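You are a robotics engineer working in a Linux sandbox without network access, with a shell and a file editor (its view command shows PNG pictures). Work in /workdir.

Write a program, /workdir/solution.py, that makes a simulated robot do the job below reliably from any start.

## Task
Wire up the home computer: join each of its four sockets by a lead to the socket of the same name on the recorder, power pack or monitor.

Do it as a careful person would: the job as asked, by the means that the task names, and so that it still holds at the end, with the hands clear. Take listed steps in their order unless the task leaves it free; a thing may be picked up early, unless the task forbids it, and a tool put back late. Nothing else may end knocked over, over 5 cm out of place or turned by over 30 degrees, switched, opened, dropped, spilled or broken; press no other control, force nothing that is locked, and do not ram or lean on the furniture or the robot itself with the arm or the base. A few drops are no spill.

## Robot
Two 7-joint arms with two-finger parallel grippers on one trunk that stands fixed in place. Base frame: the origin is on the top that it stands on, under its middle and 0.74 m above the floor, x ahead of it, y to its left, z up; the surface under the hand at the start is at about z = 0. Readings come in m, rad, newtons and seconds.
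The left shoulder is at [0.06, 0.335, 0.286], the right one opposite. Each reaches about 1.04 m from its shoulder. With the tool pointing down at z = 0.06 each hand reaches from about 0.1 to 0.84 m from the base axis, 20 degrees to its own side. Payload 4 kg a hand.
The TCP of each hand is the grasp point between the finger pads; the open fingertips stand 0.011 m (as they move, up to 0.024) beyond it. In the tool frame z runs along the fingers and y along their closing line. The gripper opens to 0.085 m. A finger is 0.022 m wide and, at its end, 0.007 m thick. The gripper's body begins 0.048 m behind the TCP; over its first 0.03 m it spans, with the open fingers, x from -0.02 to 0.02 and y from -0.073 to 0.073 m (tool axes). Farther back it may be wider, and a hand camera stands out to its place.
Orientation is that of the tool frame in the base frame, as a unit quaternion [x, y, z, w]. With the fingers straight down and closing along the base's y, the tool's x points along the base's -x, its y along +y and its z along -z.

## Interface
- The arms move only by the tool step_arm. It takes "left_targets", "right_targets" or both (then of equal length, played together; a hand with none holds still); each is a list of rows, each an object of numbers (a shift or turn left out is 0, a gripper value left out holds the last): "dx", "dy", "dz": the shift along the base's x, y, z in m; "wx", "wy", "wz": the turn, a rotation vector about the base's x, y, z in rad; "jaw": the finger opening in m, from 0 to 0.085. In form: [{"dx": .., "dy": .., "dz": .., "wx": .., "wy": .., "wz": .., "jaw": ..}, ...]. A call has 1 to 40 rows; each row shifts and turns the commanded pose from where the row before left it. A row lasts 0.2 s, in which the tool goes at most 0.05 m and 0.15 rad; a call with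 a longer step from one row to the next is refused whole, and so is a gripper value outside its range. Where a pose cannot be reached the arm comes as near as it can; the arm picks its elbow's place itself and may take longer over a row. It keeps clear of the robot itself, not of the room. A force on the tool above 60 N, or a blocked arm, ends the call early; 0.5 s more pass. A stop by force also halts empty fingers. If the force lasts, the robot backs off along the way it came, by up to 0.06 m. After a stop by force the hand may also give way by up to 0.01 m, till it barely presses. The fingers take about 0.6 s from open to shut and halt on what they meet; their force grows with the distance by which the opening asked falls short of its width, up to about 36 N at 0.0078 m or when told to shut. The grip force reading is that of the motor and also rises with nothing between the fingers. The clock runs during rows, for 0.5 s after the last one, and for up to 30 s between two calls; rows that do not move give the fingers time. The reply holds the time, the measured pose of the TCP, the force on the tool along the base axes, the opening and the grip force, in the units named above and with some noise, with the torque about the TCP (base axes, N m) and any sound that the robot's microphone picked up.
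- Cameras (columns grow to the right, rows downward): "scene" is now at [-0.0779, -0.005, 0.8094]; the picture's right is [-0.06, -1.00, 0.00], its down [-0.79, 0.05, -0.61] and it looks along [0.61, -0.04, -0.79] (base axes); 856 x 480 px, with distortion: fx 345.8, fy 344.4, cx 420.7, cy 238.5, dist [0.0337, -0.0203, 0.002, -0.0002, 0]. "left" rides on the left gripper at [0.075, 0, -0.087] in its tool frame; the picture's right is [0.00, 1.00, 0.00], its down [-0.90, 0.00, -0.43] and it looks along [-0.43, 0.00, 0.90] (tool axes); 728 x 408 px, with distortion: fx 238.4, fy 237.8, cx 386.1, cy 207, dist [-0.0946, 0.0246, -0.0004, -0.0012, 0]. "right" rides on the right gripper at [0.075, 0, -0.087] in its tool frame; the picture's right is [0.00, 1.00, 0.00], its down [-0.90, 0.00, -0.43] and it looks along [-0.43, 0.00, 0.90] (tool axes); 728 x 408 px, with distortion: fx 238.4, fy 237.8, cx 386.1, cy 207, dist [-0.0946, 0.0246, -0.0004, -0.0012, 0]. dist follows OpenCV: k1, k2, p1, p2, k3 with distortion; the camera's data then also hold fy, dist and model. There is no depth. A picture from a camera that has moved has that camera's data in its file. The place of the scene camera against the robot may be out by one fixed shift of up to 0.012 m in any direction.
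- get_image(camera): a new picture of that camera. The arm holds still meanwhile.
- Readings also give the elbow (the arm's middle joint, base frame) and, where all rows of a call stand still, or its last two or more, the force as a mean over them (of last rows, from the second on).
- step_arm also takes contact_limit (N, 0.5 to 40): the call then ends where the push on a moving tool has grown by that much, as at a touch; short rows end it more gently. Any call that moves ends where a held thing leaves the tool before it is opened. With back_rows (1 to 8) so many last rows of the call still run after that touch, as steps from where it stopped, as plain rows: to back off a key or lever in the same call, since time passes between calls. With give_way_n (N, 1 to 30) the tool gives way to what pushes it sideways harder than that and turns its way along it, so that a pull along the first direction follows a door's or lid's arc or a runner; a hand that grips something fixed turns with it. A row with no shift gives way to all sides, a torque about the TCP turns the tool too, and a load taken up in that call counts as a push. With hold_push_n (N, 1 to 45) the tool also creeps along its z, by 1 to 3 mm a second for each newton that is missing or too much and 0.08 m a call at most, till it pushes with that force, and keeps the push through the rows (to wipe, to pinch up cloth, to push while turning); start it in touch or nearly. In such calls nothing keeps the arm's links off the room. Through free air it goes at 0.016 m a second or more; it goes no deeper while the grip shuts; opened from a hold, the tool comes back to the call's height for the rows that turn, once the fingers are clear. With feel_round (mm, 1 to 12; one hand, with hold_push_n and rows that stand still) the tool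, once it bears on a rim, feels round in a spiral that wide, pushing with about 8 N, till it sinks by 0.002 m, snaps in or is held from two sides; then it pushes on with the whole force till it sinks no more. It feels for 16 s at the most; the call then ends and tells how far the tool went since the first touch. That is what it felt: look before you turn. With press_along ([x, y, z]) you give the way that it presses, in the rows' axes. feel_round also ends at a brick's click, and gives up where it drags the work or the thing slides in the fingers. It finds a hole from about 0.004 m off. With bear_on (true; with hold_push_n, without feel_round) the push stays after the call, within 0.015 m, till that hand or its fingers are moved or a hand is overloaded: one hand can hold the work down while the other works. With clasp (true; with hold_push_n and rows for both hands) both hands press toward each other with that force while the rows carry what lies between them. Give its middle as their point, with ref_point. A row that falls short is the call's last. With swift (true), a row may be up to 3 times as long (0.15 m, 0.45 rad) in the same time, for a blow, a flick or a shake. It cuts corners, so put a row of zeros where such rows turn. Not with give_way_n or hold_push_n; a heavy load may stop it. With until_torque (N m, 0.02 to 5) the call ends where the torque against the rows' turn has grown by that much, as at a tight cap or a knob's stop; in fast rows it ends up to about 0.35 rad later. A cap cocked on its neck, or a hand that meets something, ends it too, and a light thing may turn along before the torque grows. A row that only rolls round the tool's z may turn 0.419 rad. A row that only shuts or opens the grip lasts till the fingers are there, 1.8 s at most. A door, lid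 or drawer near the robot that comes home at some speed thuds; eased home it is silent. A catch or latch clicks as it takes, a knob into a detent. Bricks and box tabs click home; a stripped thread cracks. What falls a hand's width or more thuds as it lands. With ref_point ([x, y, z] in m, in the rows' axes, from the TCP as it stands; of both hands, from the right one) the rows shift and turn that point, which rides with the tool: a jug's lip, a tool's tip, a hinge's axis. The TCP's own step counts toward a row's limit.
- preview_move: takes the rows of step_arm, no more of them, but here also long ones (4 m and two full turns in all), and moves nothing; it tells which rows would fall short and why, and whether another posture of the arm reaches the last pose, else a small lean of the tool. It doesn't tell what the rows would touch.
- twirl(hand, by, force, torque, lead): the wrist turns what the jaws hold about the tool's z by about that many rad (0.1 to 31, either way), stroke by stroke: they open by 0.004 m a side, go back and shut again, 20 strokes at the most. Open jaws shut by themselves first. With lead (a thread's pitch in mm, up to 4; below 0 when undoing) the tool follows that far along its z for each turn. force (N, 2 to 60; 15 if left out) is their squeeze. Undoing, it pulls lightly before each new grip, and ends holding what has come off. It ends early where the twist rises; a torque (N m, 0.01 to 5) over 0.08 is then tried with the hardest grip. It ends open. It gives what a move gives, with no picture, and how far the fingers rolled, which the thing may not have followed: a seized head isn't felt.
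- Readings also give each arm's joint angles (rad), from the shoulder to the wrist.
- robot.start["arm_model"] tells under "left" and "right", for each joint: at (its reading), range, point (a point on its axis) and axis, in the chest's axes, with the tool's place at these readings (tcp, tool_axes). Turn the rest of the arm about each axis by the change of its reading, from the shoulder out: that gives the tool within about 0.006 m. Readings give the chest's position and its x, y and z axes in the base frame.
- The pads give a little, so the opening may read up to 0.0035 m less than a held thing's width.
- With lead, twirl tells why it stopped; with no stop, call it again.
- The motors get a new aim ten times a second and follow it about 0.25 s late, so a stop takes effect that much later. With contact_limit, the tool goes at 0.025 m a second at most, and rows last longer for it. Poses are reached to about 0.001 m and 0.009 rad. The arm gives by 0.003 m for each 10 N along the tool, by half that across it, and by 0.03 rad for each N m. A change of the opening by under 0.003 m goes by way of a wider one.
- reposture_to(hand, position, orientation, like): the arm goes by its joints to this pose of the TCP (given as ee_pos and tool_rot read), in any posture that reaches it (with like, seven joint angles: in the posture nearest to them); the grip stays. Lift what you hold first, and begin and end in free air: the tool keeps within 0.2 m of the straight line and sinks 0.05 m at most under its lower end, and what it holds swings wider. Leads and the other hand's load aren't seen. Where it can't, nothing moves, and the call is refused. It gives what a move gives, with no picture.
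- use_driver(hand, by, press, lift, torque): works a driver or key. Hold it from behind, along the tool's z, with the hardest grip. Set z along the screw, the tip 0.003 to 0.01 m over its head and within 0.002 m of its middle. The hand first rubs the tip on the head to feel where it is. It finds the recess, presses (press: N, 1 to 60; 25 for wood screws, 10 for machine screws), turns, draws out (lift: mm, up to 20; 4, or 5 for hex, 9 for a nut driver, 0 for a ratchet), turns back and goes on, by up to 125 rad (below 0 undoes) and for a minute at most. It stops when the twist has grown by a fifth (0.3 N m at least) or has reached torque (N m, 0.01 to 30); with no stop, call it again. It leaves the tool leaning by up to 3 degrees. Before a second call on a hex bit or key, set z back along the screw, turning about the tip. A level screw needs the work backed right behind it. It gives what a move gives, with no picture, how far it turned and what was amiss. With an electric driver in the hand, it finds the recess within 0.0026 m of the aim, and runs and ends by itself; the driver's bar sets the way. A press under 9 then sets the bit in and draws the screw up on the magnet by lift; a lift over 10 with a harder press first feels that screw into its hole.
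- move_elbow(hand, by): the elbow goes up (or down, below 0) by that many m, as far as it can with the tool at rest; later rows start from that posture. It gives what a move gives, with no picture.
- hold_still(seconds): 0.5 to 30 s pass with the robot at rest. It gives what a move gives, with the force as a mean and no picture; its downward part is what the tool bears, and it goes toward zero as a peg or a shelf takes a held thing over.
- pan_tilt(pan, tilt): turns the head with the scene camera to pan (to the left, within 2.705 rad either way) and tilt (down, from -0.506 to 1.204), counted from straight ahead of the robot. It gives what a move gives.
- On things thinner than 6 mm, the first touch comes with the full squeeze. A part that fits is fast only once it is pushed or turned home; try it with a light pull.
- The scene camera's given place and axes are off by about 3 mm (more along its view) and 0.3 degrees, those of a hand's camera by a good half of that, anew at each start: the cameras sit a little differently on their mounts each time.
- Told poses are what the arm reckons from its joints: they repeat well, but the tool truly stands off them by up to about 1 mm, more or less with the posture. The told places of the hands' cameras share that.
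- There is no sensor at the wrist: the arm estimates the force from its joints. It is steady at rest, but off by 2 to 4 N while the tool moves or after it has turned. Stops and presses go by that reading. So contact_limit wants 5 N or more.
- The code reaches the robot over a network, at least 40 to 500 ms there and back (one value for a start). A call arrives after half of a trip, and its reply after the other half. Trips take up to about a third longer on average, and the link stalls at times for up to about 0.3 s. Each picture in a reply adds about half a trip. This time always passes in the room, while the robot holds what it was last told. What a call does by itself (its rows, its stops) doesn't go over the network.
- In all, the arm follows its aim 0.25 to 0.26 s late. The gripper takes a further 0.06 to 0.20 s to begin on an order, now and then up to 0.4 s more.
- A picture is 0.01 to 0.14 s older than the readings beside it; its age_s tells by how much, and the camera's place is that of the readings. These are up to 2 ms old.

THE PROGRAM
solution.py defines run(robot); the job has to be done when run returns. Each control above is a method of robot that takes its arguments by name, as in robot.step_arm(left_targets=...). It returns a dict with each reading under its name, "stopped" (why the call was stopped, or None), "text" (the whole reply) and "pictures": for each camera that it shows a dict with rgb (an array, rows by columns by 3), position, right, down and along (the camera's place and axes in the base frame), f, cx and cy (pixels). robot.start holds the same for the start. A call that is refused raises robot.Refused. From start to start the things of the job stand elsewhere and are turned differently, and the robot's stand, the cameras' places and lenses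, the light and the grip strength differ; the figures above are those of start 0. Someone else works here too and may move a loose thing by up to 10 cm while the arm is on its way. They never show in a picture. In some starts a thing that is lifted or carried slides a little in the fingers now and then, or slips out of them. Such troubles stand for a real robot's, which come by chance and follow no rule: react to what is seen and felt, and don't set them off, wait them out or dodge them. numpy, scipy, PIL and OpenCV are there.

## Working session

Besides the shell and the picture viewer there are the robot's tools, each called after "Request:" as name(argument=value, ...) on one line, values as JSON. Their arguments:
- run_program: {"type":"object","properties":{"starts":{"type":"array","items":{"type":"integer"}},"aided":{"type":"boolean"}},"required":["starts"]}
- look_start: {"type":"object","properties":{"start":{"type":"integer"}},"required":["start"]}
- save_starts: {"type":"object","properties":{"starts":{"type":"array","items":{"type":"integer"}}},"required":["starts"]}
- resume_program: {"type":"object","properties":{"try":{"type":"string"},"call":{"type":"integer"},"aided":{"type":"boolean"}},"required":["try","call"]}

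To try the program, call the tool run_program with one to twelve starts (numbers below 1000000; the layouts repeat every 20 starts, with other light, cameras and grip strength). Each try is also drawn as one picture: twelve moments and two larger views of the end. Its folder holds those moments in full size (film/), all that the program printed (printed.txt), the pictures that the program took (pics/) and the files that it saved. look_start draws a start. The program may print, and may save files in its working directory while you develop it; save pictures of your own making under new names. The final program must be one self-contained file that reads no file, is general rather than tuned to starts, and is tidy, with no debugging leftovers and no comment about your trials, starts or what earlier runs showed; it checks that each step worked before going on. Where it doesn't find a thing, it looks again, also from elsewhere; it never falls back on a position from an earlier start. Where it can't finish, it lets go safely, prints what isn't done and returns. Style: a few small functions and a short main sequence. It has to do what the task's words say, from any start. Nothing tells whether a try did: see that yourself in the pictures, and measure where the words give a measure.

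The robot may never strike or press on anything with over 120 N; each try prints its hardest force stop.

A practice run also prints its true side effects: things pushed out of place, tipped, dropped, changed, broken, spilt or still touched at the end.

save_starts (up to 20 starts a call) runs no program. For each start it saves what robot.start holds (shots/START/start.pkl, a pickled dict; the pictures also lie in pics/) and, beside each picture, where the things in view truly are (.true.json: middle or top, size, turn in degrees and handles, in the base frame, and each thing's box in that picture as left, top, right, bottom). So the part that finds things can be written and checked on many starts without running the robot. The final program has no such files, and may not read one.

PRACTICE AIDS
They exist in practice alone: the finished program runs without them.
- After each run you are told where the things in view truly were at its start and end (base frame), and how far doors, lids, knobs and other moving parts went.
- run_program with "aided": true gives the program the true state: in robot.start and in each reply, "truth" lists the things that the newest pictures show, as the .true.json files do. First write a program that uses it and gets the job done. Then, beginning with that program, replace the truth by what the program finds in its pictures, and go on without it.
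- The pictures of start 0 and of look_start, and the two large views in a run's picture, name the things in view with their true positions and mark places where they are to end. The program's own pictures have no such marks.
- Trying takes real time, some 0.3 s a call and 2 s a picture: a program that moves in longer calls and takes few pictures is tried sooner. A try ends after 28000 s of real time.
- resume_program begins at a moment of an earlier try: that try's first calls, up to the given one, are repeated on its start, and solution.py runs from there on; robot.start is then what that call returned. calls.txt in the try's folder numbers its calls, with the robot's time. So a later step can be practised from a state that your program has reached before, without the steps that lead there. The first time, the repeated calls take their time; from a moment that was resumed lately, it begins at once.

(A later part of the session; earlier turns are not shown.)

```bash
cd /workdir; wc -l main.py shim.py; sed -n 1,340p main.py
```

```text
  658 main.py
   50 shim.py
  708 total
"""Wires up the home computer: each lead joins the two sockets of one name.

The hand cameras find the sockets by their holes and printed names, and the plugs by colour and shape.
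One plug at a time is gripped from above, lined up with its hole, pushed in till it snaps, and tried with a pull.
"""
from collections import namedtuple
from contextlib import suppress
from dataclasses import dataclass, replace

import cv2
import numpy as np
from scipy.spatial.transform import Rotation

MM = 0.001
UP = np.array([0.0, 0.0, 1.0])
SOCKET_Z = 0.032    # the height of the sockets over the table
PLUG_Z = 0.006      # the height of a lying plug's axis
CARRY_Z = 0.074     # the height of a plug on its way, clear of the devices and of the other leads
GRIP_DEPTH = 0.020  # how far beyond the TCP the fingers hold a plug
NOSE = 0.017        # how far the body of a held plug reaches ahead of the TCP
NARROW, HALF_OPEN, OPEN = 0.022, 0.05, 0.085
POSTURE = [0.0, 0.5, 0.0, 1.4, 0.0, 1.3, 0.0]  # elbow up, every joint far from its ends
SWEEPS = [(0.54, (0.25, 0.05, -0.12, -0.30)), (0.58, (-0.36, -0.20, 0.12, 0.33))]  # lookouts behind the devices
ROUNDS = 36

# For each name: the hue of its lead, the length of the pin and the width of the print in mm.
# The plain leads are white (EAR, the long one) and grey (MIC).
Lead = namedtuple('Lead', 'hue pin print_width')
LEADS = {'MIC': Lead('plain', 0.014, 23), 'EAR': Lead('plain', 0.014, 26),
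         'POWER': Lead('blue', 0.010, 43), 'VIDEO': Lead('yellow', 0.010, 38)}

# A plug from above, as patches (from and to along it, from and to at either side, in mm) with their weights:
# the body and the cable are there, and nothing lies beside them or ahead of them.
PLUG_PATCHES = [((-16, 13), (2.5, 6), 0.7), ((16, 40), (0, 2), 0.3), ((-16, 13), (7, 11), -0.45),
                ((20, 40), (4.5, 8), -0.25), ((-26, -18), (3, 7), -0.25), ((-42, -34), (0, 4), -0.15)]


@dataclass(eq=False)
class Socket:
    name: str
    at: np.ndarray
    yaw: float  # the way its face looks
    fit: float
    filled: bool = False


@dataclass(eq=False)
class Plug:
    hue: str
    at: np.ndarray  # the middle of its body
    yaw: float      # the way from its pin to its cable
    fit: float
    view: 'View'
    name: str = ''


class Setback(Exception):
    """A step has not worked."""


# ---------------------------------------------------------------- geometry

def heading(yaw):
    return np.array([np.cos(yaw), np.sin(yaw), 0.0])


def across(yaw):
    return heading(yaw + np.pi / 2)


def facing(yaw, lean=0.0, roll=0.0):
    """Fingers down, closing across the yaw, with the camera on the yaw's side looking back."""
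    return Rotation.from_euler('ZYX', [yaw, lean, np.pi + roll])


def raised(point, z):
    return np.array([point[0], point[1], z])


def apart(a, b):
    return np.linalg.norm(a[:2] - b[:2])


def span(low, high, step=1.0):
    """Evenly spaced lengths in m, given in mm."""
    return np.arange(low, high + step / 2, step) * MM


def grid(origin, first, second, a, b):
    """The points origin + a * first + b * second, with a down the rows and b along them."""
    return origin + a[:, None, None] * first + b[None, :, None] * second


def level_grid(origin, yaw, a, b):
    return grid(origin, heading(yaw), across(yaw), a, b)


def ramp(values, low, high):
    return np.clip((values - low) / (high - low), 0, 1)


# ---------------------------------------------------------------- seeing

class View:
    """A picture with its camera, and its colours measured against the green of the table."""

    def __init__(self, picture):
        self.picture = picture
        self.eye = np.array(picture['position'], float)
        self.axes = np.array([picture[key] for key in ('right', 'down', 'along')], float)
        rgb = cv2.GaussianBlur(np.asarray(picture['rgb'], np.float32), (0, 0), 0.6)
        log = np.log(rgb + 4)
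        self.light = log.max(axis=2)
        tint = log[..., [0, 2]] - log[..., [1]]
        green = (tint[..., 0] < -0.08) & (tint[..., 1] < -0.05) & (rgb[..., 1] > 35)
        tint -= np.median(tint[green], axis=0) if green.any() else -0.2
        table = np.float32((np.abs(tint).max(axis=2) < 0.09) & green)
        drift = cv2.GaussianBlur(np.dstack([tint * table[..., None], table]), (0, 0), 20)
        red, blue = cv2.split(tint - drift[..., :2] / (drift[..., 2:] + 0.02))
        self.warmth = red - blue
        self.thing = ramp(np.hypot(red, blue), 0.11, 0.21)
        self.hues = {'yellow': ramp(-blue, 0.35, 0.65), 'blue': ramp(blue - red, 0.3, 0.6),
                     'plain': self.thing * ramp(red, 0, 0.05) * ramp(blue, -0.05, 0)}

    def pixels(self, points):
        local = (points - self.eye) @ self.axes.T
        x, y = (local[..., i] / np.maximum(local[..., 2], MM) for i in (0, 1))
        k1, k2, p1, p2, k3 = self.picture['dist']
        r2 = x * x + y * y
        gain = 1 + r2 * (k1 + r2 * (k2 + r2 * k3))
        u = self.picture['f'] * (x * gain + 2 * p1 * x * y + p2 * (r2 + 2 * x * x)) + self.picture['cx']
        v = self.picture['fy'] * (y * gain + 2 * p2 * x * y + p1 * (r2 + 2 * y * y)) + self.picture['cy']
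        return np.float32(np.clip([u, v], -10, 5000))

    def sample(self, image, points, unseen=0.0):
        """What one of this view's images holds where a grid of points is seen."""
        return cv2.remap(image, *self.pixels(points), cv2.INTER_LINEAR, borderValue=unseen)


def peaks(score, floor, reach):
    """The rows and columns of the local maxima over a floor, the best first."""
    top = (score >= cv2.dilate(score, np.ones((2 * reach + 1,) * 2, np.uint8))) & (score > floor)
    return sorted(map(tuple, np.argwhere(top)), key=lambda at: -score[at])


def find_holes(view, middle, deep, wide, step):
    """Dark holes in evenly lit upright rings at the sockets' height, the plainest first."""
    points = level_grid(raised(middle, SOCKET_Z), 0, span(-deep, deep, step), span(-wide, wide, step))

    def circle(radius, count):
        turns = np.arange(count) * 2 * np.pi / count
        return np.array([view.sample(view.light, points + radius * np.array([0, np.cos(turn), np.sin(turn)]))
                         for turn in turns])
    ring, hole = circle(5.7 * MM, 8), circle(1.2 * MM, 4).mean(axis=0)
    score = cv2.GaussianBlur(ring.mean(axis=0) - 2 * ring.std(axis=0) - hole, (0, 0), 0.7 / step) * (hole > 1)
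    return [points[at] for at in peaks(score, 0.18, int(8 / step))]


def lettering(name):
    """How a name is printed, at 1 mm a pixel."""
    ink, width = np.zeros((60, 300), np.uint8), LEADS[name].print_width
    cv2.putText(ink, name, (5, 50), cv2.FONT_HERSHEY_SIMPLEX, 2, 255, 6)
    x, y, w, h = cv2.boundingRect(ink)
    ink = cv2.resize(np.float32(ink[y:y + h, x:x + w]), (2 * width, 18), interpolation=cv2.INTER_AREA)
    ink = cv2.GaussianBlur(np.pad(ink, ((4, 4), (49 - width, 49 - width))), (0, 0), 2)
    return cv2.resize(ink, (49, 13), interpolation=cv2.INTER_AREA)


def find_names(view, middle, deep, wide, yaw):
    """Names printed dark or light on upright faces round a place, each as the socket that would lie under it."""
    places = level_grid(raised(middle, SOCKET_Z), yaw, span(-deep, deep), span(-wide - 24, wide + 24))
    heights = span(10, 22)[::-1]
    strips = view.sample(view.light, np.concatenate(places[:, None] + heights[:, None, None] * UP))
    for name in LEADS:
        fits = np.abs(cv2.matchTemplate(strips, lettering(name), cv2.TM_CCOEFF_NORMED)[::len(heights)])
        for row, column in peaks(fits, 0.75, 8):
            yield Socket(name, places[row, column + 24], yaw, fits[row, column])


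def find_sockets(view, middle, deep, wide):
    """The sockets round a place: names with a hole under them, or with a plug that stands out from there."""
    for yaw in np.radians(np.arange(-30, 31, 10)):
        for socket in find_names(view, middle, deep, wide, yaw):
            holes = find_holes(view, socket.at, 5, 3, 1.0)
            if holes:
                yield replace(socket, at=holes[0])
            elif shows_plugged(view, socket):
                yield replace(socket, filled=True)


def face_yaw(view, hole):
    """The way a face looks, from the run of the level edges above and below one of its sockets."""
    def sharpness(yaw):
        strip = view.sample(view.light, level_grid(hole, yaw, span(-55, 55, 0.5), span(-32, 32)))
        return np.sum(np.diff(strip.mean(axis=1)) ** 2)
    return max(np.radians(np.arange(-35, 35.1, 0.5)), key=sharpness)


def shows_plugged(view, socket):
    """Whether the tail of a plug stands out from a socket, at the socket's height."""
    tail = level_grid(socket.at, socket.yaw, span(30, 48), span(-15, 15))
    return view.sample(view.hues[LEADS[socket.name].hue], tail).max(axis=1).mean() > 0.7


def plug_pattern(yaw):
    """Weights that add up to 1 over a lone plug, at 1 mm a pixel."""
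    def within(values, low, high):
        return ramp(values, low - 0.5, low + 0.5) * ramp(values, high + 0.5, high - 0.5)
    x, y = np.mgrid[-42:43, -42:43]
    along, side = x * np.cos(yaw) + y * np.sin(yaw), np.abs(y * np.cos(yaw) - x * np.sin(yaw))
    patches = [(within(along, *long) * within(side, *wide), weight) for long, wide, weight in PLUG_PATCHES]
    return np.float32(sum(patch * weight / patch.sum() for patch, weight in patches))


def find_plugs(view, hue, middle, deep, wide, yaws):
    """What looks like a lying plug of one hue round a place, the best fit first."""
    points = level_grid(raised(middle, PLUG_Z), 0, span(-deep - 42, deep + 42), span(-wide - 42, wide + 42))
    mask = view.sample(view.hues[hue], points)
    if hue == 'plain':
        disc = cv2.getStructuringElement(cv2.MORPH_ELLIPSE, (31, 31))
        broad = cv2.morphologyEx(view.sample(view.thing, points, unseen=1.0), cv2.MORPH_OPEN, disc)
        mask = mask - cv2.dilate(broad, np.ones((5, 5), np.uint8))
    mask = np.maximum(mask, 0.5 * view.sample(view.hues['yellow'] + view.hues['blue'], points))
    fits = np.array([cv2.matchTemplate(mask, plug_pattern(yaw), cv2.TM_CCORR) for yaw in yaws])
    return [Plug(hue, points[row + 42, column + 42], yaws[fits[:, row, column].argmax()], fits[:, row, column].max(), view)
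            for row, column in peaks(fits.max(axis=0), 0.45, 6)]


def paleness(plug):
    """About 0.27 for a white plug and 0.08 for a grey one: white is warmer and brighter, or it glares."""
    view = plug.view
    body = level_grid(plug.at, plug.yaw, span(-10, 10), span(-2, 2))
    around = level_grid(plug.at, plug.yaw, span(-20, 20, 2), span(-24, 24, 2))
    table = np.average(view.sample(view.light, around), weights=1.001 - view.sample(view.thing, around))
    warmth, light = (np.median(view.sample(image, body)) for image in (view.warmth, view.light))
    return warmth + 0.3 * (light - table) + 0.15 * ramp(np.exp(light), 214, 254)


def crowding(plug):
    """The share of the fingers' way round a plug that other things take up."""
    view, along, side = plug.view, span(-18, 22), span(-20, 20)
    points = level_grid(plug.at, plug.yaw, along, side)
    beside = np.abs(side) > np.interp(along, [16 * MM, 22 * MM], [8.5 * MM, 6.5 * MM])[:, None]
    on_top = sum(view.sample(view.hues[hue], points) for hue in ('yellow', 'blue') if hue != plug.hue)
    return np.where(beside, view.sample(view.thing, points), on_top).mean()


def edge_roll(plug):
    """How far the hand has to lean to keep within the table's sides while it grips a plug."""
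    sides = span(-90, 90)
    band = plug.view.sample(plug.view.thing, level_grid(plug.at, 0, span(0, 60), sides), unseen=1.0)
    table = sides[band.mean(axis=0) < 0.6]
    if not table.size:
        return 0.0
    return float(np.clip((ramp(table[-1], 0.042, 0) - ramp(-table[0], 0.042, 0)) * 0.45, -0.35, 0.35))


def held_sideways(view, hue, middle, yaw):
    """How far to the side of a place the picture shows the plug in the fingers."""
    sides = span(-10, 10, 0.1)
    tail = view.sample(view.hues[hue], level_grid(middle, yaw, span(16, 27), sides))
    if tail.max(axis=1).mean() < 0.7:
        raise Setback('the plug is not seen in the fingers')
    fits = cv2.GaussianBlur(tail - 0.5, (0, 0), sigmaX=25, sigmaY=1)
    return np.median(sides[fits.argmax(axis=1)])


# ---------------------------------------------------------------- moving

class Arm:
    """One arm with its latest readings and the sounds heard in its moves."""

    def __init__(self, robot, side):
        self.robot, self.side, self.sign = robot, side, 1 if side == 'left' else -1
        self.reply, self.heard = robot.start, ''

    @property
    def at(self):
        return np.array(self.reply[self.side + '_ee_pos'], float)

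    @property
    def turn(self):
        return Rotation.from_quat(self.reply[self.side + '_tool_rot'])

    @property
    def width(self):
        return self.reply[self.side + '_grip_width']

    def look(self):
        return View(self.robot.get_image(camera=self.side)['pictures'][self.side])

    def play(self, rows, **limits):
        for first in range(0, len(rows), 40):
            self.reply = self.robot.step_arm(**{self.side + '_targets': rows[first:first + 40]}, **limits)
            self.heard += ' '.join(line for line in self.reply['text'].splitlines() if 'heard' in line)
            if self.reply['stopped']:
                raise Setback(f"the {self.side} arm was stopped: {self.reply['stopped']}")

    def shift(self, by, step=0.04):
        self.play(straight(by, np.zeros(3), step))

    def set_jaw(self, jaw):
        self.play([{'jaw': jaw}])

    def travel(self, *poses, step=0.04, jaw=None, **limits):
        """Goes through the poses in straight lines, and checks that it has got to the last."""
        rows, (place, turn) = [], (self.at, self.turn)
        for next_place, next_turn in poses:
            rows += straight(next_place - place, (next_turn * turn.inv()).as_rotvec(), step)
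            place, turn = next_place, next_turn
        if jaw is not None:
            rows[0]['jaw'] = jaw
        self.play(rows + [{'dx': 0.0}], **limits)
        if np.linalg.norm(self.at - place) > 0.008:
            raise Setback(f'the {self.side} hand has not got where it was sent')

    def in_reach(self, place, turn):
        """The nearest pose toward the shoulder that the arm takes without stretching."""
        shoulder = np.array([0.06, 0.335 * self.sign, 0.286])
        wrist = place - 0.31 * turn.apply(UP) - shoulder
        return place - raised(wrist, 0) * max(0, 1 - np.sqrt(0.71 ** 2 - wrist[2] ** 2) / np.hypot(*wrist[:2])), turn

    def risen(self, z):
        """The present pose, at this height at least."""
        return raised(self.at, max(self.at[2], z)), self.turn

    def park(self):
        self.travel((np.array([0.5, 0.33 * self.sign, 0.28]), facing(0)))

    def straighten_up(self):
        """Rises into free air and takes the working posture."""
        self.shift(UP * (0.36 - self.at[2]))
        self.reply = self.robot.reposture_to(hand=self.side, position=[0.5, 0.3 * self.sign, 0.36],
                                             orientation=facing(0).as_quat().tolist(), like=POSTURE)


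def straight(shift, turn, step):
    """The rows of a straight move."""
    count = int(max(1, np.ceil(np.linalg.norm(shift) / step), np.ceil(np.linalg.norm(turn) / 0.14)))
    row = dict(zip(('dx', 'dy', 'dz', 'wx', 'wy', 'wz'), (np.r_[shift, turn] / count).tolist()))
```

```bash
cd /workdir; sed -n 340,700p main.py; cat shim.py
```

```text
    row = dict(zip(('dx', 'dy', 'dz', 'wx', 'wy', 'wz'), (np.r_[shift, turn] / count).tolist()))
    return [dict(row) for _ in range(count)]


def nearer_arm(arms, *places):
    """The arm for work at these places, once the other one is out of its way."""
    arm, idle = arms if np.mean([place[1] for place in places]) > -0.02 else arms[::-1]
    if idle.at[2] < 0.25:
        idle.park()
    return arm


# ---------------------------------------------------------------- looking round

def survey(arms, aside):
    """All sockets, two of each name, as the hands see them from behind the devices."""
    seen = []
    for x, sweep in SWEEPS:
        for y in sweep:
            place = np.array([x, y + aside / 2, 0.14])
            arm = nearer_arm(arms, place)
            arm.travel((raised(place, 0.2), facing(0, 0.3)), arm.in_reach(place, facing(0, 0.6)), jaw=OPEN)
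            seen += find_sockets(arm.look(), place - 0.11 * heading(0), 130, 180)
        sockets = []
        for socket in sorted(seen, key=lambda socket: -socket.fit):
            namesakes = [other for other in sockets if other.name == socket.name]
            if socket.fit > 0.8 and len(namesakes) < 2 and all(apart(socket.at, s.at) > 0.07 for s in namesakes):
                sockets.append(socket)
        if len(sockets) == 2 * len(LEADS):
            return sockets
    raise Setback('not all sockets are seen')


def inspect(arm, socket):
    """Looks at a socket from close by, and brings its place and its state up to date."""
    for aside in (0, 0.03, -0.03):
        place = raised(socket.at + 0.06 * heading(socket.yaw) + aside * across(socket.yaw), 0.10)
        arm.travel((place, facing(socket.yaw, 0.2)), jaw=OPEN)
        view = arm.look()
        seen = [other for other in find_sockets(view, socket.at, 24, 15) if other.name == socket.name]
        if seen:
            best = min(seen, key=lambda other: (other.filled, -other.fit))
            socket.at, socket.yaw, socket.filled = best.at, face_yaw(view, best.at), best.filled
            return
    raise Setback(f'the {socket.name} socket is not where it was')


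def lies_free(plug, sockets):
    """Whether a plug lies behind the devices, and is not one that stands in a socket."""
    nearest = min(sockets, key=lambda socket: abs(socket.at[1] - plug.at[1]))
    out, aside = ((plug.at - nearest.at) @ way(nearest.yaw) for way in (heading, across))
    return out > (0.035 if nearest.filled and abs(aside) < 0.03 else 0.012 if abs(aside) < 0.04 else -0.03)


def loose_plugs(arms, sockets, corrections, aside):
    """The plugs on the table, named after their leads, as both hands see them from above."""
    seen, wanted = [], [socket.name for socket in sockets if not socket.filled]
    row = sorted(sockets, key=lambda socket: -socket.at[1])
    halves = row[:len(row) // 2], row[len(row) // 2:]
    places = [np.median([socket.at for socket in half], axis=0) + [0.16, aside, 0] for half in halves]
    for arm, place in sorted(zip(arms, places), key=lambda pair: pair[0].at[2]):
        arm.travel(arm.risen(0.15), arm.in_reach(raised(place, 0.22), facing(0, 0.1)), jaw=OPEN)
        view = arm.look()
        for hue in {LEADS[name].hue for name in wanted}:
            seen += find_plugs(view, hue, place, 160, 260, np.radians(np.arange(-110, 111, 10)))
    plugs = []
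    for plug in sorted(seen, key=lambda plug: 0.4 * abs(plug.at[1] - plug.view.eye[1]) - plug.fit):
        room = sum(LEADS[name].hue == plug.hue for name in wanted) - sum(other.hue == plug.hue for other in plugs)
        settled = plugs + [close for close in corrections if not close.name]
        if room and lies_free(plug, sockets) and not any(same(plug, other) for other in settled):
            plugs.append(plug)
    name_plugs(plugs, wanted, corrections)
    return plugs


def same(plug, other):
    return plug.hue == other.hue and apart(plug.at, other.at) < 0.012


def name_plugs(plugs, wanted, corrections):
    """Gives each plug its lead's name. Where all plain ones are seen, the palest are the white ones."""
    plain = sorted((plug for plug in plugs if plug.hue == 'plain'), key=paleness)
    names = ['MIC'] * wanted.count('MIC') + ['EAR'] * wanted.count('EAR')
    if len(plain) < len(names) or any(plug.fit < 0.62 for plug in plain):
        names = ['EAR' if paleness(plug) > 0.155 else 'MIC' for plug in plain]
    for plug in plugs:
        from_afar = names[plain.index(plug)] if plug in plain else 'POWER' if plug.hue == 'blue' else 'VIDEO'
        plug.name = next((close.name for close in corrections[::-1] if same(plug, close)), from_afar)


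# ---------------------------------------------------------------- planning

def in_lane(places, socket):
    """How much (0 to 1) places lie under the cable that a plug in this socket holds up."""
    out, aside = ((places - socket.at) @ way(socket.yaw) for way in (heading, across))
    return ramp(np.abs(aside), 0.036, 0.022) * ramp(out, 0.17, 0.13)


def pairings(plugs, sockets):
    """Each loose plug with its socket: the left end of a lead goes to the left socket."""
    for name in LEADS:
        ends = sorted((plug for plug in plugs if plug.name == name), key=lambda plug: plug.at[1])
        free = sorted((s for s in sockets if s.name == name and not s.filled), key=lambda s: s.at[1])
        if len(ends) == len(free):
            yield from zip(ends, free)
        elif free:
            yield from ((plug, min(free, key=lambda s: apart(s.at, plug.at))) for plug in ends)


def next_job(plugs, sockets, tries):
    """The plug to take next, and its socket, or None where it is only to be laid out of another's way."""
    def blockers(plug, socket):
        return [other for other in plugs if other is not plug and in_lane(other.at, socket) > 0.4]

    def cost(pair):
        plug, socket = pair
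        buries = sum(in_lane(other.at, socket) for other in plugs if other is not plug)
        return (12 * crowding(plug) + buries + 4 * max(0, 0.7 - plug.fit) + 0.3 * tries[plug.name]
                - 3 * abs(edge_roll(plug)) - abs(plug.at[1] - np.mean([s.at[1] for s in sockets])))
    pairs = list(pairings(plugs, sockets))
    if not pairs:
        raise Setback('no plug is seen for the open sockets')
    plug, socket = min(pairs, key=cost)
    in_the_way = [other for other in blockers(plug, socket) if tries[other.name] < 2 and crowding(other) < 0.1]
    return (in_the_way[0], None) if in_the_way else (plug, socket)


def free_spot(plug, sockets):
    """A bare place near a plug, out from under the cables of the other sockets."""
    along, side = span(-110, 110, 2), span(-130, 130, 2)
    points = level_grid(plug.at, 0, along, side)
    behind, beside = ((points - plug.at) @ way(plug.yaw) for way in (heading, across))
    own = (behind > -0.036) & (behind < 0.07) & (np.abs(beside) < 0.01)
    clutter = plug.view.sample(plug.view.thing, points, unseen=1.0) * ~own
    cost = 6 * cv2.blur(clutter, (25, 35)) + 2 * cv2.blur(clutter, (51, 45))
    for socket in sockets:
        own_lane = socket.name == plug.name and not socket.filled
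        near_face = ramp((points - socket.at) @ heading(socket.yaw), 0.055, 0.04) * (np.abs(points[..., 1] - socket.at[1]) < 0.07)
        cost = cost + 2 * near_face + (0 if own_lane else in_lane(points, socket))
    way = np.hypot(1.5 * along[:, None], side[None, :])
    cost = cost + 5 * way + 9 * ((way < 0.02) | (way > 0.085))
    return points[np.unravel_index(cost.argmin(), cost.shape)]


# ---------------------------------------------------------------- handling

def holding_at(place, yaw, roll=0.0, above=0.0):
    """The pose in which the fingers hold a plug whose middle is at a place, or stand that far above it."""
    turn = facing(yaw, 0, roll)
    return place + MM * heading(yaw) - (GRIP_DEPTH + 0.006 * abs(roll) + above) * turn.apply(UP), turn


def hover(arm, plug, roll):
    """Goes over a plug and gives it as it is seen from there: without a name, if there is none."""
    arm.travel(arm.risen(0.11), holding_at(plug.at, plug.yaw, roll, 0.06), jaw=HALF_OPEN)
    seen = find_plugs(arm.look(), plug.hue, plug.at, 16, 16, plug.yaw + np.radians(np.arange(-30, 31, 2)))
    if not seen or seen[0].fit < 0.6:
        return replace(plug, name='')
    pale = paleness(seen[0])
    if plug.hue == 'plain' and not 0.165 < pale < 0.205:
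        return replace(seen[0], name='EAR' if pale > 0.185 else 'MIC')
    return replace(seen[0], name=plug.name)


def grip(arm, plug, roll):
    """Comes down with a narrow jaw and shuts it. Tells whether the fingers hold the plug alone."""
    arm.travel(holding_at(plug.at, plug.yaw, roll, 0.05), jaw=NARROW)
    place, turn = holding_at(plug.at, plug.yaw, roll)
    arm.travel((place, turn), step=0.008)
    arm.set_jaw(0.0)
    if arm.width < 0.009:
        raise Setback(f'the fingers have missed the {plug.name} plug')
    return arm.width < 0.0126 and arm.at[2] - place[2] < 2.5 * MM


def let_go(arm):
    arm.set_jaw(float(np.clip(arm.width + 0.008, NARROW, OPEN)))
    arm.shift(-0.06 * arm.turn.apply(UP), 0.015)


def lay_aside(arm, spot, yaw):
    """Draws the plug in the fingers to a spot, just off the table, and lets it go."""
    lift = 0.008 * UP
    place, turn = holding_at(spot, yaw)
    arm.travel((arm.at + lift, arm.turn), (place + lift, turn), (place + MM * UP, turn), step=0.008)
    let_go(arm)


def carry(arm, place, turn):
    """Takes the plug in the fingers up, over and down to a pose, and stops where it or its lead catches."""
    top = CARRY_Z + GRIP_DEPTH
    arm.travel((raised(arm.at, top), arm.turn), (raised(place, top), turn), (place, turn), contact_limit=12)
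    if arm.width < 0.009:
        raise Setback('the plug has slipped out of the fingers')


def line_up(arm, socket, depth):
    """Brings the pin right before the hole, as the camera sees both through the gap between the fingers."""
    lead, normal, side = LEADS[socket.name], heading(socket.yaw), across(socket.yaw)
    for _ in range(3):
        view, middle = arm.look(), arm.at - depth * UP
        holes = find_holes(view, socket.at, 14, 9, 0.25)
        if not holes:
            raise Setback(f'the {socket.name} hole is not seen before the plug')
        off = (holes[0] - middle) @ side - held_sideways(view, lead.hue, middle, socket.yaw)
        correction = off * side + (SOCKET_Z - middle[2]) * UP
        if abs(off) < 3 * MM:
            arm.shift(correction - ((middle - holes[0]) @ normal - NOSE - lead.pin - 0.006) * normal, 0.006)
            return
        arm.shift(correction)
    raise Setback(f'the plug does not line up with the {socket.name} hole')


def has_snapped(arm):
    """Whether a plug was heard snapping in, and not popping out since."""
    return arm.heard.rfind('snap') > arm.heard.rfind('pop')


def push_home(arm, socket):
    """Feels the pin into the hole, pushes briskly till it snaps, and tries it with a light pull."""
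    normal = heading(socket.yaw)
    aim = arm.at @ normal

    def drive(to, step):
        nonlocal aim
        arm.shift((to - aim) * normal, step)
        aim = to
        return arm.at @ normal
    for _ in range(12):
        if drive(aim - 2.5 * MM, 1.3 * MM) - aim > 2.2 * MM:
            break
    for _ in range(5):
        pushed = drive(arm.at @ normal - 14 * MM, 0.02)
        eased = drive(pushed, 0.004)
        if has_snapped(arm):
            drive(eased + 3 * MM, 1.5 * MM)
            drive(eased, 0.004)
        if has_snapped(arm):
            return
    raise Setback(f'the plug has not gone home in the {socket.name} socket')


def plug_in(arm, socket, roll):
    """Takes the plug in the fingers to its socket, or back to where it lay."""
    pick_up, normal = (arm.at + 2 * MM * UP, arm.turn), heading(socket.yaw)
    depth = (arm.at[2] - PLUG_Z) / np.cos(roll)
    before = socket.at + (NOSE + LEADS[socket.name].pin + 0.022) * normal + depth * UP
    try:
        carry(arm, before, facing(socket.yaw))
        line_up(arm, socket, depth)
        push_home(arm, socket)
    except Setback:
        if arm.width > 0.009:
            arm.shift(max(0, (before - arm.at) @ normal) * normal, 0.005)
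            carry(arm, *pick_up)
        raise
    let_go(arm)
    inspect(arm, socket)
    if not socket.filled:
        raise Setback(f'the plug has not stayed in the {socket.name} socket')


def work(arms, sockets, tries, corrections, aside):
    """Looks over the table and puts in one plug, or lays one where the fingers can get at it."""
    plug, socket = next_job(loose_plugs(arms, sockets, corrections, aside), sockets, tries)
    arm = nearer_arm(arms, plug.at, (socket or plug).at)
    arm.heard = ''
    if socket:
        inspect(arm, socket)
        if socket.filled:
            return
    tries[plug.name] += 1
    roll = edge_roll(plug)
    close = hover(arm, plug, roll)
    if close.name != plug.name:
        corrections.append(close)
        return
    corrections.clear()
    alone = grip(arm, close, roll)
    if socket and alone and (crowding(close) < 0.03 or tries[plug.name] > 2):
        plug_in(arm, socket, roll)
        tries[plug.name] = 0
    else:
        lay_aside(arm, free_spot(plug, sockets), np.clip(close.yaw, -0.4, 0.4))
    if 'pop' in arm.heard:
        raise Setback('a plug was heard coming out')


def recover(arms):
    """Frees the hands and brings them up into the working posture."""
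    for arm in sorted(arms, key=lambda arm: arm.at[2]):
        if arm.width < 0.04:
            let_go(arm)
        arm.straighten_up()


def wired(sockets):
    return all(socket.filled for socket in sockets)


def run(robot):
    arms = [Arm(robot, 'left'), Arm(robot, 'right')]
    sockets, corrections, tries, setbacks, afresh = [], [], dict.fromkeys(LEADS, 0), 0, True
    for _ in range(ROUNDS):
        aside = (0, 0.06, -0.06)[setbacks % 3]
        try:
            if afresh or wired(sockets):
                recover(arms)
                sockets, afresh = survey(arms, aside), False
            if wired(sockets):
                break
            work(arms, sockets, tries, corrections, aside)
        except (Setback, robot.Refused) as why:
            print(f'Looking again: {why}.')
            corrections, setbacks, afresh = [], setbacks + 1, True
    with suppress(Setback, robot.Refused):
        recover(arms)
    open_names = [name for name in LEADS if sum(s.filled for s in sockets if s.name == name) < 2]
    print('Not joined: ' + ', '.join(open_names) if open_names else 'All four leads are plugged in.')


# ======== development logging only ========
import pickle, traceback, sys as _sys
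_run = run
_L = []
def _note(*a): _L.append(' '.join(str(x) for x in a))
np.set_printoptions(precision=4, suppress=True, linewidth=200)
class _Proxy:
    def __init__(s, r): s.r, s.start, s.Refused, s.n, s.frames = r, r.start, r.Refused, 0, []
    def __getattr__(s, name):
        def call(**kw):
            f = _sys._getframe(1); chain = []
            while f and f.f_code.co_name != 'run':
                if f.f_code.co_name not in ('play', 'wrapped', 'drive', 'look'): chain.append(f.f_code.co_name)
                f = f.f_back
            who = '/'.join(chain[:2][::-1])
            try: st = getattr(s.r, name)(**kw)
            except s.r.Refused as e: _note('REFUSED', name, e); raise
            s.n += 1
            if name == 'get_image':
                s.frames.append(dict(n=s.n, tag=who, hand=kw['camera'], truth=st.get('truth'))); _note(f"{s.n:3d} picture {kw['camera']} {who}", [l for l in st['text'].split('\n') if 'heard' in l] or '')
                return st
            h = kw.get('hand') or ('left' if 'left_targets' in kw else 'right')
            rows = kw.get(h + '_targets', []); d = np.array([sum(r.get(k, 0) for r in rows) for k in ('dx', 'dy', 'dz')])
            last = s.__dict__.get('last', s.start); got = np.array(st[h + '_ee_pos']) - last[h + '_ee_pos']; s.last = st
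            extra = [l for l in st['text'].split('\n') if not l.startswith(('left_', 'right_', 'left joints', 'right joints', 't:', 'chest', 'head', 'stops so'))]
            _note(f"{s.n:3d} {h[0]} {who:22s} t={st['t']} at={np.array(st[h+'_ee_pos'])} cmd={(d*1000).round(1)} short={((d-got)*1000).round(1)} F={st[h+'_contact_force']} w={st[h+'_grip_width']}", extra or '', st['stopped'] or '', st[h + '_joint angles'] if name != 'step_arm' else '')
            return st
        return call
def _show(v):
    if isinstance(v, Plug): return f"Plug({v.name or v.hue} {v.at[:2]} yaw={np.degrees(v.yaw):.0f} fit={v.fit:.2f} crowd={crowding(v):.3f}" + (f" pale={paleness(v):.3f})" if v.hue == 'plain' else ')')
    if isinstance(v, Socket): return f"Socket({v.name} {v.at[:2]} {np.degrees(v.yaw):.1f} {'F' if v.filled else 'open'})"
    if isinstance(v, (list, tuple)): return '[' + ', '.join(map(_show, v)) + ']'
    return str(v)
def _wrap(name, arg=None):
    fn = globals()[name]
    def wrapped(*a, **k):
        try: out = fn(*a, **k)
        except Setback as e: _note('SETBACK in', name, e); raise
        _note('##', name, _show(out if arg is None else a[arg])); return out
    globals()[name] = wrapped
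for _n in ('survey', 'loose_plugs', 'next_job', 'hover', 'grip', 'free_spot', 'held_sideways'): _wrap(_n)
for _n in ('inspect', 'push_home'): _wrap(_n, 1)
def run(robot):
    p = _Proxy(robot)
    try: _run(p)
    except Exception: _note(traceback.format_exc()); raise
    finally:
        open('out.txt', 'w').write('\n'.join(_L)); pickle.dump(p.frames, open('log.pkl', 'wb'))
```

```bash
cd /workdir; cat tmp/crowd.py; echo -----; cat tmp/crowd3.py; echo ----; cat data.py; echo ----; cat tmp/common.py; echo; cat util.py
```

```text
import sys; sys.path.insert(0,'/workdir'); sys.path.insert(0,'/workdir/tmp')
from common import *
from main import *
import re
from multiprocessing import Pool
def slender(view, points, image):
    disc = cv2.getStructuringElement(cv2.MORPH_ELLIPSE, (31, 31))
    broad = cv2.morphologyEx(view.sample(view.thing, points, unseen=1.0), cv2.MORPH_OPEN, disc)
    return view.sample(image, points) - cv2.dilate(broad, np.ones((5, 5), np.uint8))
def crowd2(plug):
    points = level_grid(plug.at, plug.yaw, span(-74, 74), span(-45, 45))
    widths = slender(plug.view, points, plug.view.thing)[30:-30, 30:-30].clip(0).sum(axis=1)
    own = np.interp(np.arange(-44, 45), [-36, -33, -22, -19, 16, 20, 32], [1, 6, 7, 16, 16, 11, 7.5])
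    return (widths - own).clip(0).sum()
def jobs():
    for r in sorted(glob.glob('runs/00[89]*')+glob.glob('runs/01[2-9]*')):
        L={l['n']:l for l in frames(r)}; lines=open(r+'/out.txt').read().split('\n')
        for i,l in enumerate(lines):
            m=re.match(r'## hover Plug\((\w+) \[\s*(\S+)\s+(\S+)\s*\] yaw=(\S+) fit=(\S+)',l)
            if m and m[1] in LEADS:
                n=int(lines[i-1].split()[0]); g=[x for x in lines[i:i+6] if 'set_jaw' in x]
                yield r[5:],n,L[n]['file'],m[1],float(m[2]),float(m[3]),float(m[4]),float(m[5]),(re.search(r'w=(\S+)',g[0])[1] if g else '-')
def one(j):
    r,n,f,name,x,y,yaw,fit,w=j
    p=load(f); v=View(p); q=Plug(LEADS[name].hue,np.array([x,y,PLUG_Z]),np.radians(yaw),fit,v,name)
    im=warp(p,q.at+0.05*heading(q.yaw)+0.03*across(q.yaw),-0.0004*across(q.yaw),-0.0004*heading(q.yaw),150,240)
    return dict(r=r,n=n,name=name,fit=fit,c1=crowding(q),c2=crowd2(q),im=im,w=w)
if __name__=='__main__':
    with Pool(2) as P: R=P.map(one,list(jobs()))
    R.sort(key=lambda r:-r['c2']); print(len(R),np.percentile([r['c2'] for r in R],[50,75,85,90,95]))
    ims=[]
    for r in R[:44]:
        im=np.ascontiguousarray(r['im']); cv2.putText(im,f"{r['c2']:.0f} {r['c1']:.3f} f{r['fit']}",(2,232),0,0.42,(255,0,0),1); ims.append(im)
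    montage(ims,11,'tmp/a.png',[f"{r['r'][:3]}/{r['r'][9:]} {r['n']} {r['w']}" for r in R[:44]])
-----
import sys; sys.path.insert(0,"/workdir/tmp")
from crowd import *
def crowd3(plug):
    points = level_grid(plug.at, plug.yaw, span(-74, 62), span(-46, 46))
    widths = slender(plug.view, points, plug.view.thing)[30:-30, 30:-30].clip(0).sum(axis=1)
    own = np.interp(np.arange(-44, 33), [-36, -33, -22, -19, 16, 20, 32], [1, 6, 7, 16, 16, 11, 7.5])
    return (widths - own).clip(0).sum()
def jobs2():
    for r in sorted(glob.glob('runs/00[89]*')+glob.glob('runs/01[2-9]*')):
        F=frames(r); L={l['n']:l for l in F}; lines=open(r+'/out.txt').read().split('\n'); far=None
        for i,l in enumerate(lines):
            m=re.match(r'## (hover |next_job \[)Plug\((\w+) \[\s*(\S+)\s+(\S+)\s*\] yaw=(\S+) fit=(\S+)',l)
            if not m or m[2] not in LEADS: continue
            d=(m[2],float(m[3]),float(m[4]),float(m[5]))
            if m[1][0]=='n': far=d
            else:
                n=int(lines[i-1].split()[0]); O=[f['file'] for f in F if f['n']<n and 'loose' in f['tag']][-2:]
                yield r[5:],n,L[n]['file'],d,O,far
def mk(f,d): return Plug(LEADS[d[0]].hue,np.array([d[1],d[2],PLUG_Z]),np.radians(d[3]),1,View(load(f)),d[0])
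def one2(j):
    r,n,f,d,O,far=j
    o=min(O,key=lambda f:abs(json.load(open(f[:-4]+'.json'))['position'][1]-far[2]))
    a,b=mk(f,d),mk(o,far)
    return r,n,d[0],round(crowd3(a)),round(crowd3(b)),round(float(crowding(b)),3)
if __name__=='__main__':
    with Pool(2) as P: R=P.map(one2,list(jobs2()))
    R.sort(key=lambda r:-r[3])
    for r in R[:18]: print(r)
    for name in LEADS: print(name,np.percentile([r[4] for r in R if r[2]==name and r[3]<12],[50,75,90,100]),np.percentile([r[5] for r in R if r[2]==name and r[3]<12],[50,75,90,100]))
----
from util import *
import glob
def frames(run):
    L=pickle.load(open(run+'/log.pkl','rb'))
    fs=[f for f in sorted(glob.glob(run+'/pics/*.png')) if '/000_' not in f]
    assert len(L)==len(fs),(run,len(L),len(fs))
    for l,f in zip(L,fs): l['file']=f
    return L
def montage(ims,cols,out,labels=None):
    ims=[np.ascontiguousarray(i) for i in ims]
    if labels:
        for i,l in zip(ims,labels): cv2.putText(i,l,(3,12),0,0.42,(255,60,60),1)
    while len(ims)%cols: ims.append(ims[0]*0)
    save(out,np.vstack([np.hstack(ims[i:i+cols]) for i in range(0,len(ims),cols)]))
----
import sys; sys.path.insert(0,'.')
from data import *
SOCK = {'VIDEO': [('test monitor', 0), ('home computer', 0.105)], 'POWER': [('power pack', 0), ('home computer', 0.045)],
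        'EAR': [('home computer', -0.045), ('data recorder', -0.03)], 'MIC': [('home computer', -0.105), ('data recorder', 0.03)]}
def axis(a): return np.array([np.cos(a),np.sin(a),0])
def tsock(D,name,i):
    d, off = SOCK[name][i]
    if d not in D: return None
    d = D[d]; yaw = np.radians(d['yaw'] - 90)
    return np.array([*d['centre'][:2], 0.032]) + 0.11 * axis(yaw) + off * axis(yaw + np.pi/2), yaw
RUNS=sorted(glob.glob('runs/00[67]*'))
def allframes(r):
    L=frames(r); D={}
    for l in L[:5]+L[::-1][:0]:
        for t in l['truth']: D[t['name']]=t
    for l in L:
        for t in l['truth']: D[t['name']]=t
        l['D']=dict(D); l['run']=r[9:]
    return L

import numpy as np, cv2, pickle, json
from scipy.spatial.transform import Rotation as Rot
np.set_printoptions(precision=4, suppress=True, linewidth=160)
def load(png):
    d=json.load(open(png[:-4]+'.json'))
    p={k:(np.array(v) if isinstance(v,list) else v) for k,v in d.items()}
    p['rgb']=cv2.imread(png)[:,:,::-1].copy()
    return p
def KR(p):
    K=np.array([[p['f'],0,p['cx']],[0,p.get('fy',p['f']),p['cy']],[0,0,1]])
    return K,np.array([p['right'],p['down'],p['along']])
def proj(p,X):
    X=np.asarray(X,float); K,R=KR(p)
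    c=(X-p['position'])@R.T
    x=c[...,0]/c[...,2];y=c[...,1]/c[...,2]
    k1,k2,p1,p2,k3=p['dist'];r2=x*x+y*y
    s=1+k1*r2+k2*r2*r2+k3*r2**3
    return np.stack([K[0,0]*(x*s+2*p1*x*y+p2*(r2+2*x*x))+K[0,2],K[1,1]*(y*s+p1*(r2+2*y*y)+2*p2*x*y)+K[1,2]],-1)
def ray(p,uv):
    K,R=KR(p)
    n=cv2.undistortPointsIter(np.array(uv,float).reshape(-1,1,2),K,np.array(p['dist'],float),None,None,(3,50,1e-9)).reshape(-1,2)
    d=np.c_[n,np.ones(len(n))]@R
    return (d/np.linalg.norm(d,axis=1)[:,None]).squeeze()
def tri(obs):
    A=np.zeros((3,3));b=np.zeros(3)
    for p,uv in obs:
        d=ray(p,uv);M=np.eye(3)-np.outer(d,d);A+=M;b+=M@p['position']
    X=np.linalg.solve(A,b)
    return X,[proj(p,X)-uv for p,uv in obs]
def warp(p,o,u,v,nu,nv):
    a,b=np.meshgrid(np.arange(nu),np.arange(nv))
    X=np.asarray(o)+a[...,None]*np.asarray(u)+b[...,None]*np.asarray(v)
    m=proj(p,X).astype(np.float32)
    return cv2.remap(p['rgb'],m[...,0],m[...,1],cv2.INTER_CUBIC)
def save(n,im): cv2.imwrite(n,np.ascontiguousarray(im[:,:,::-1]) if im.ndim==3 else im)
```

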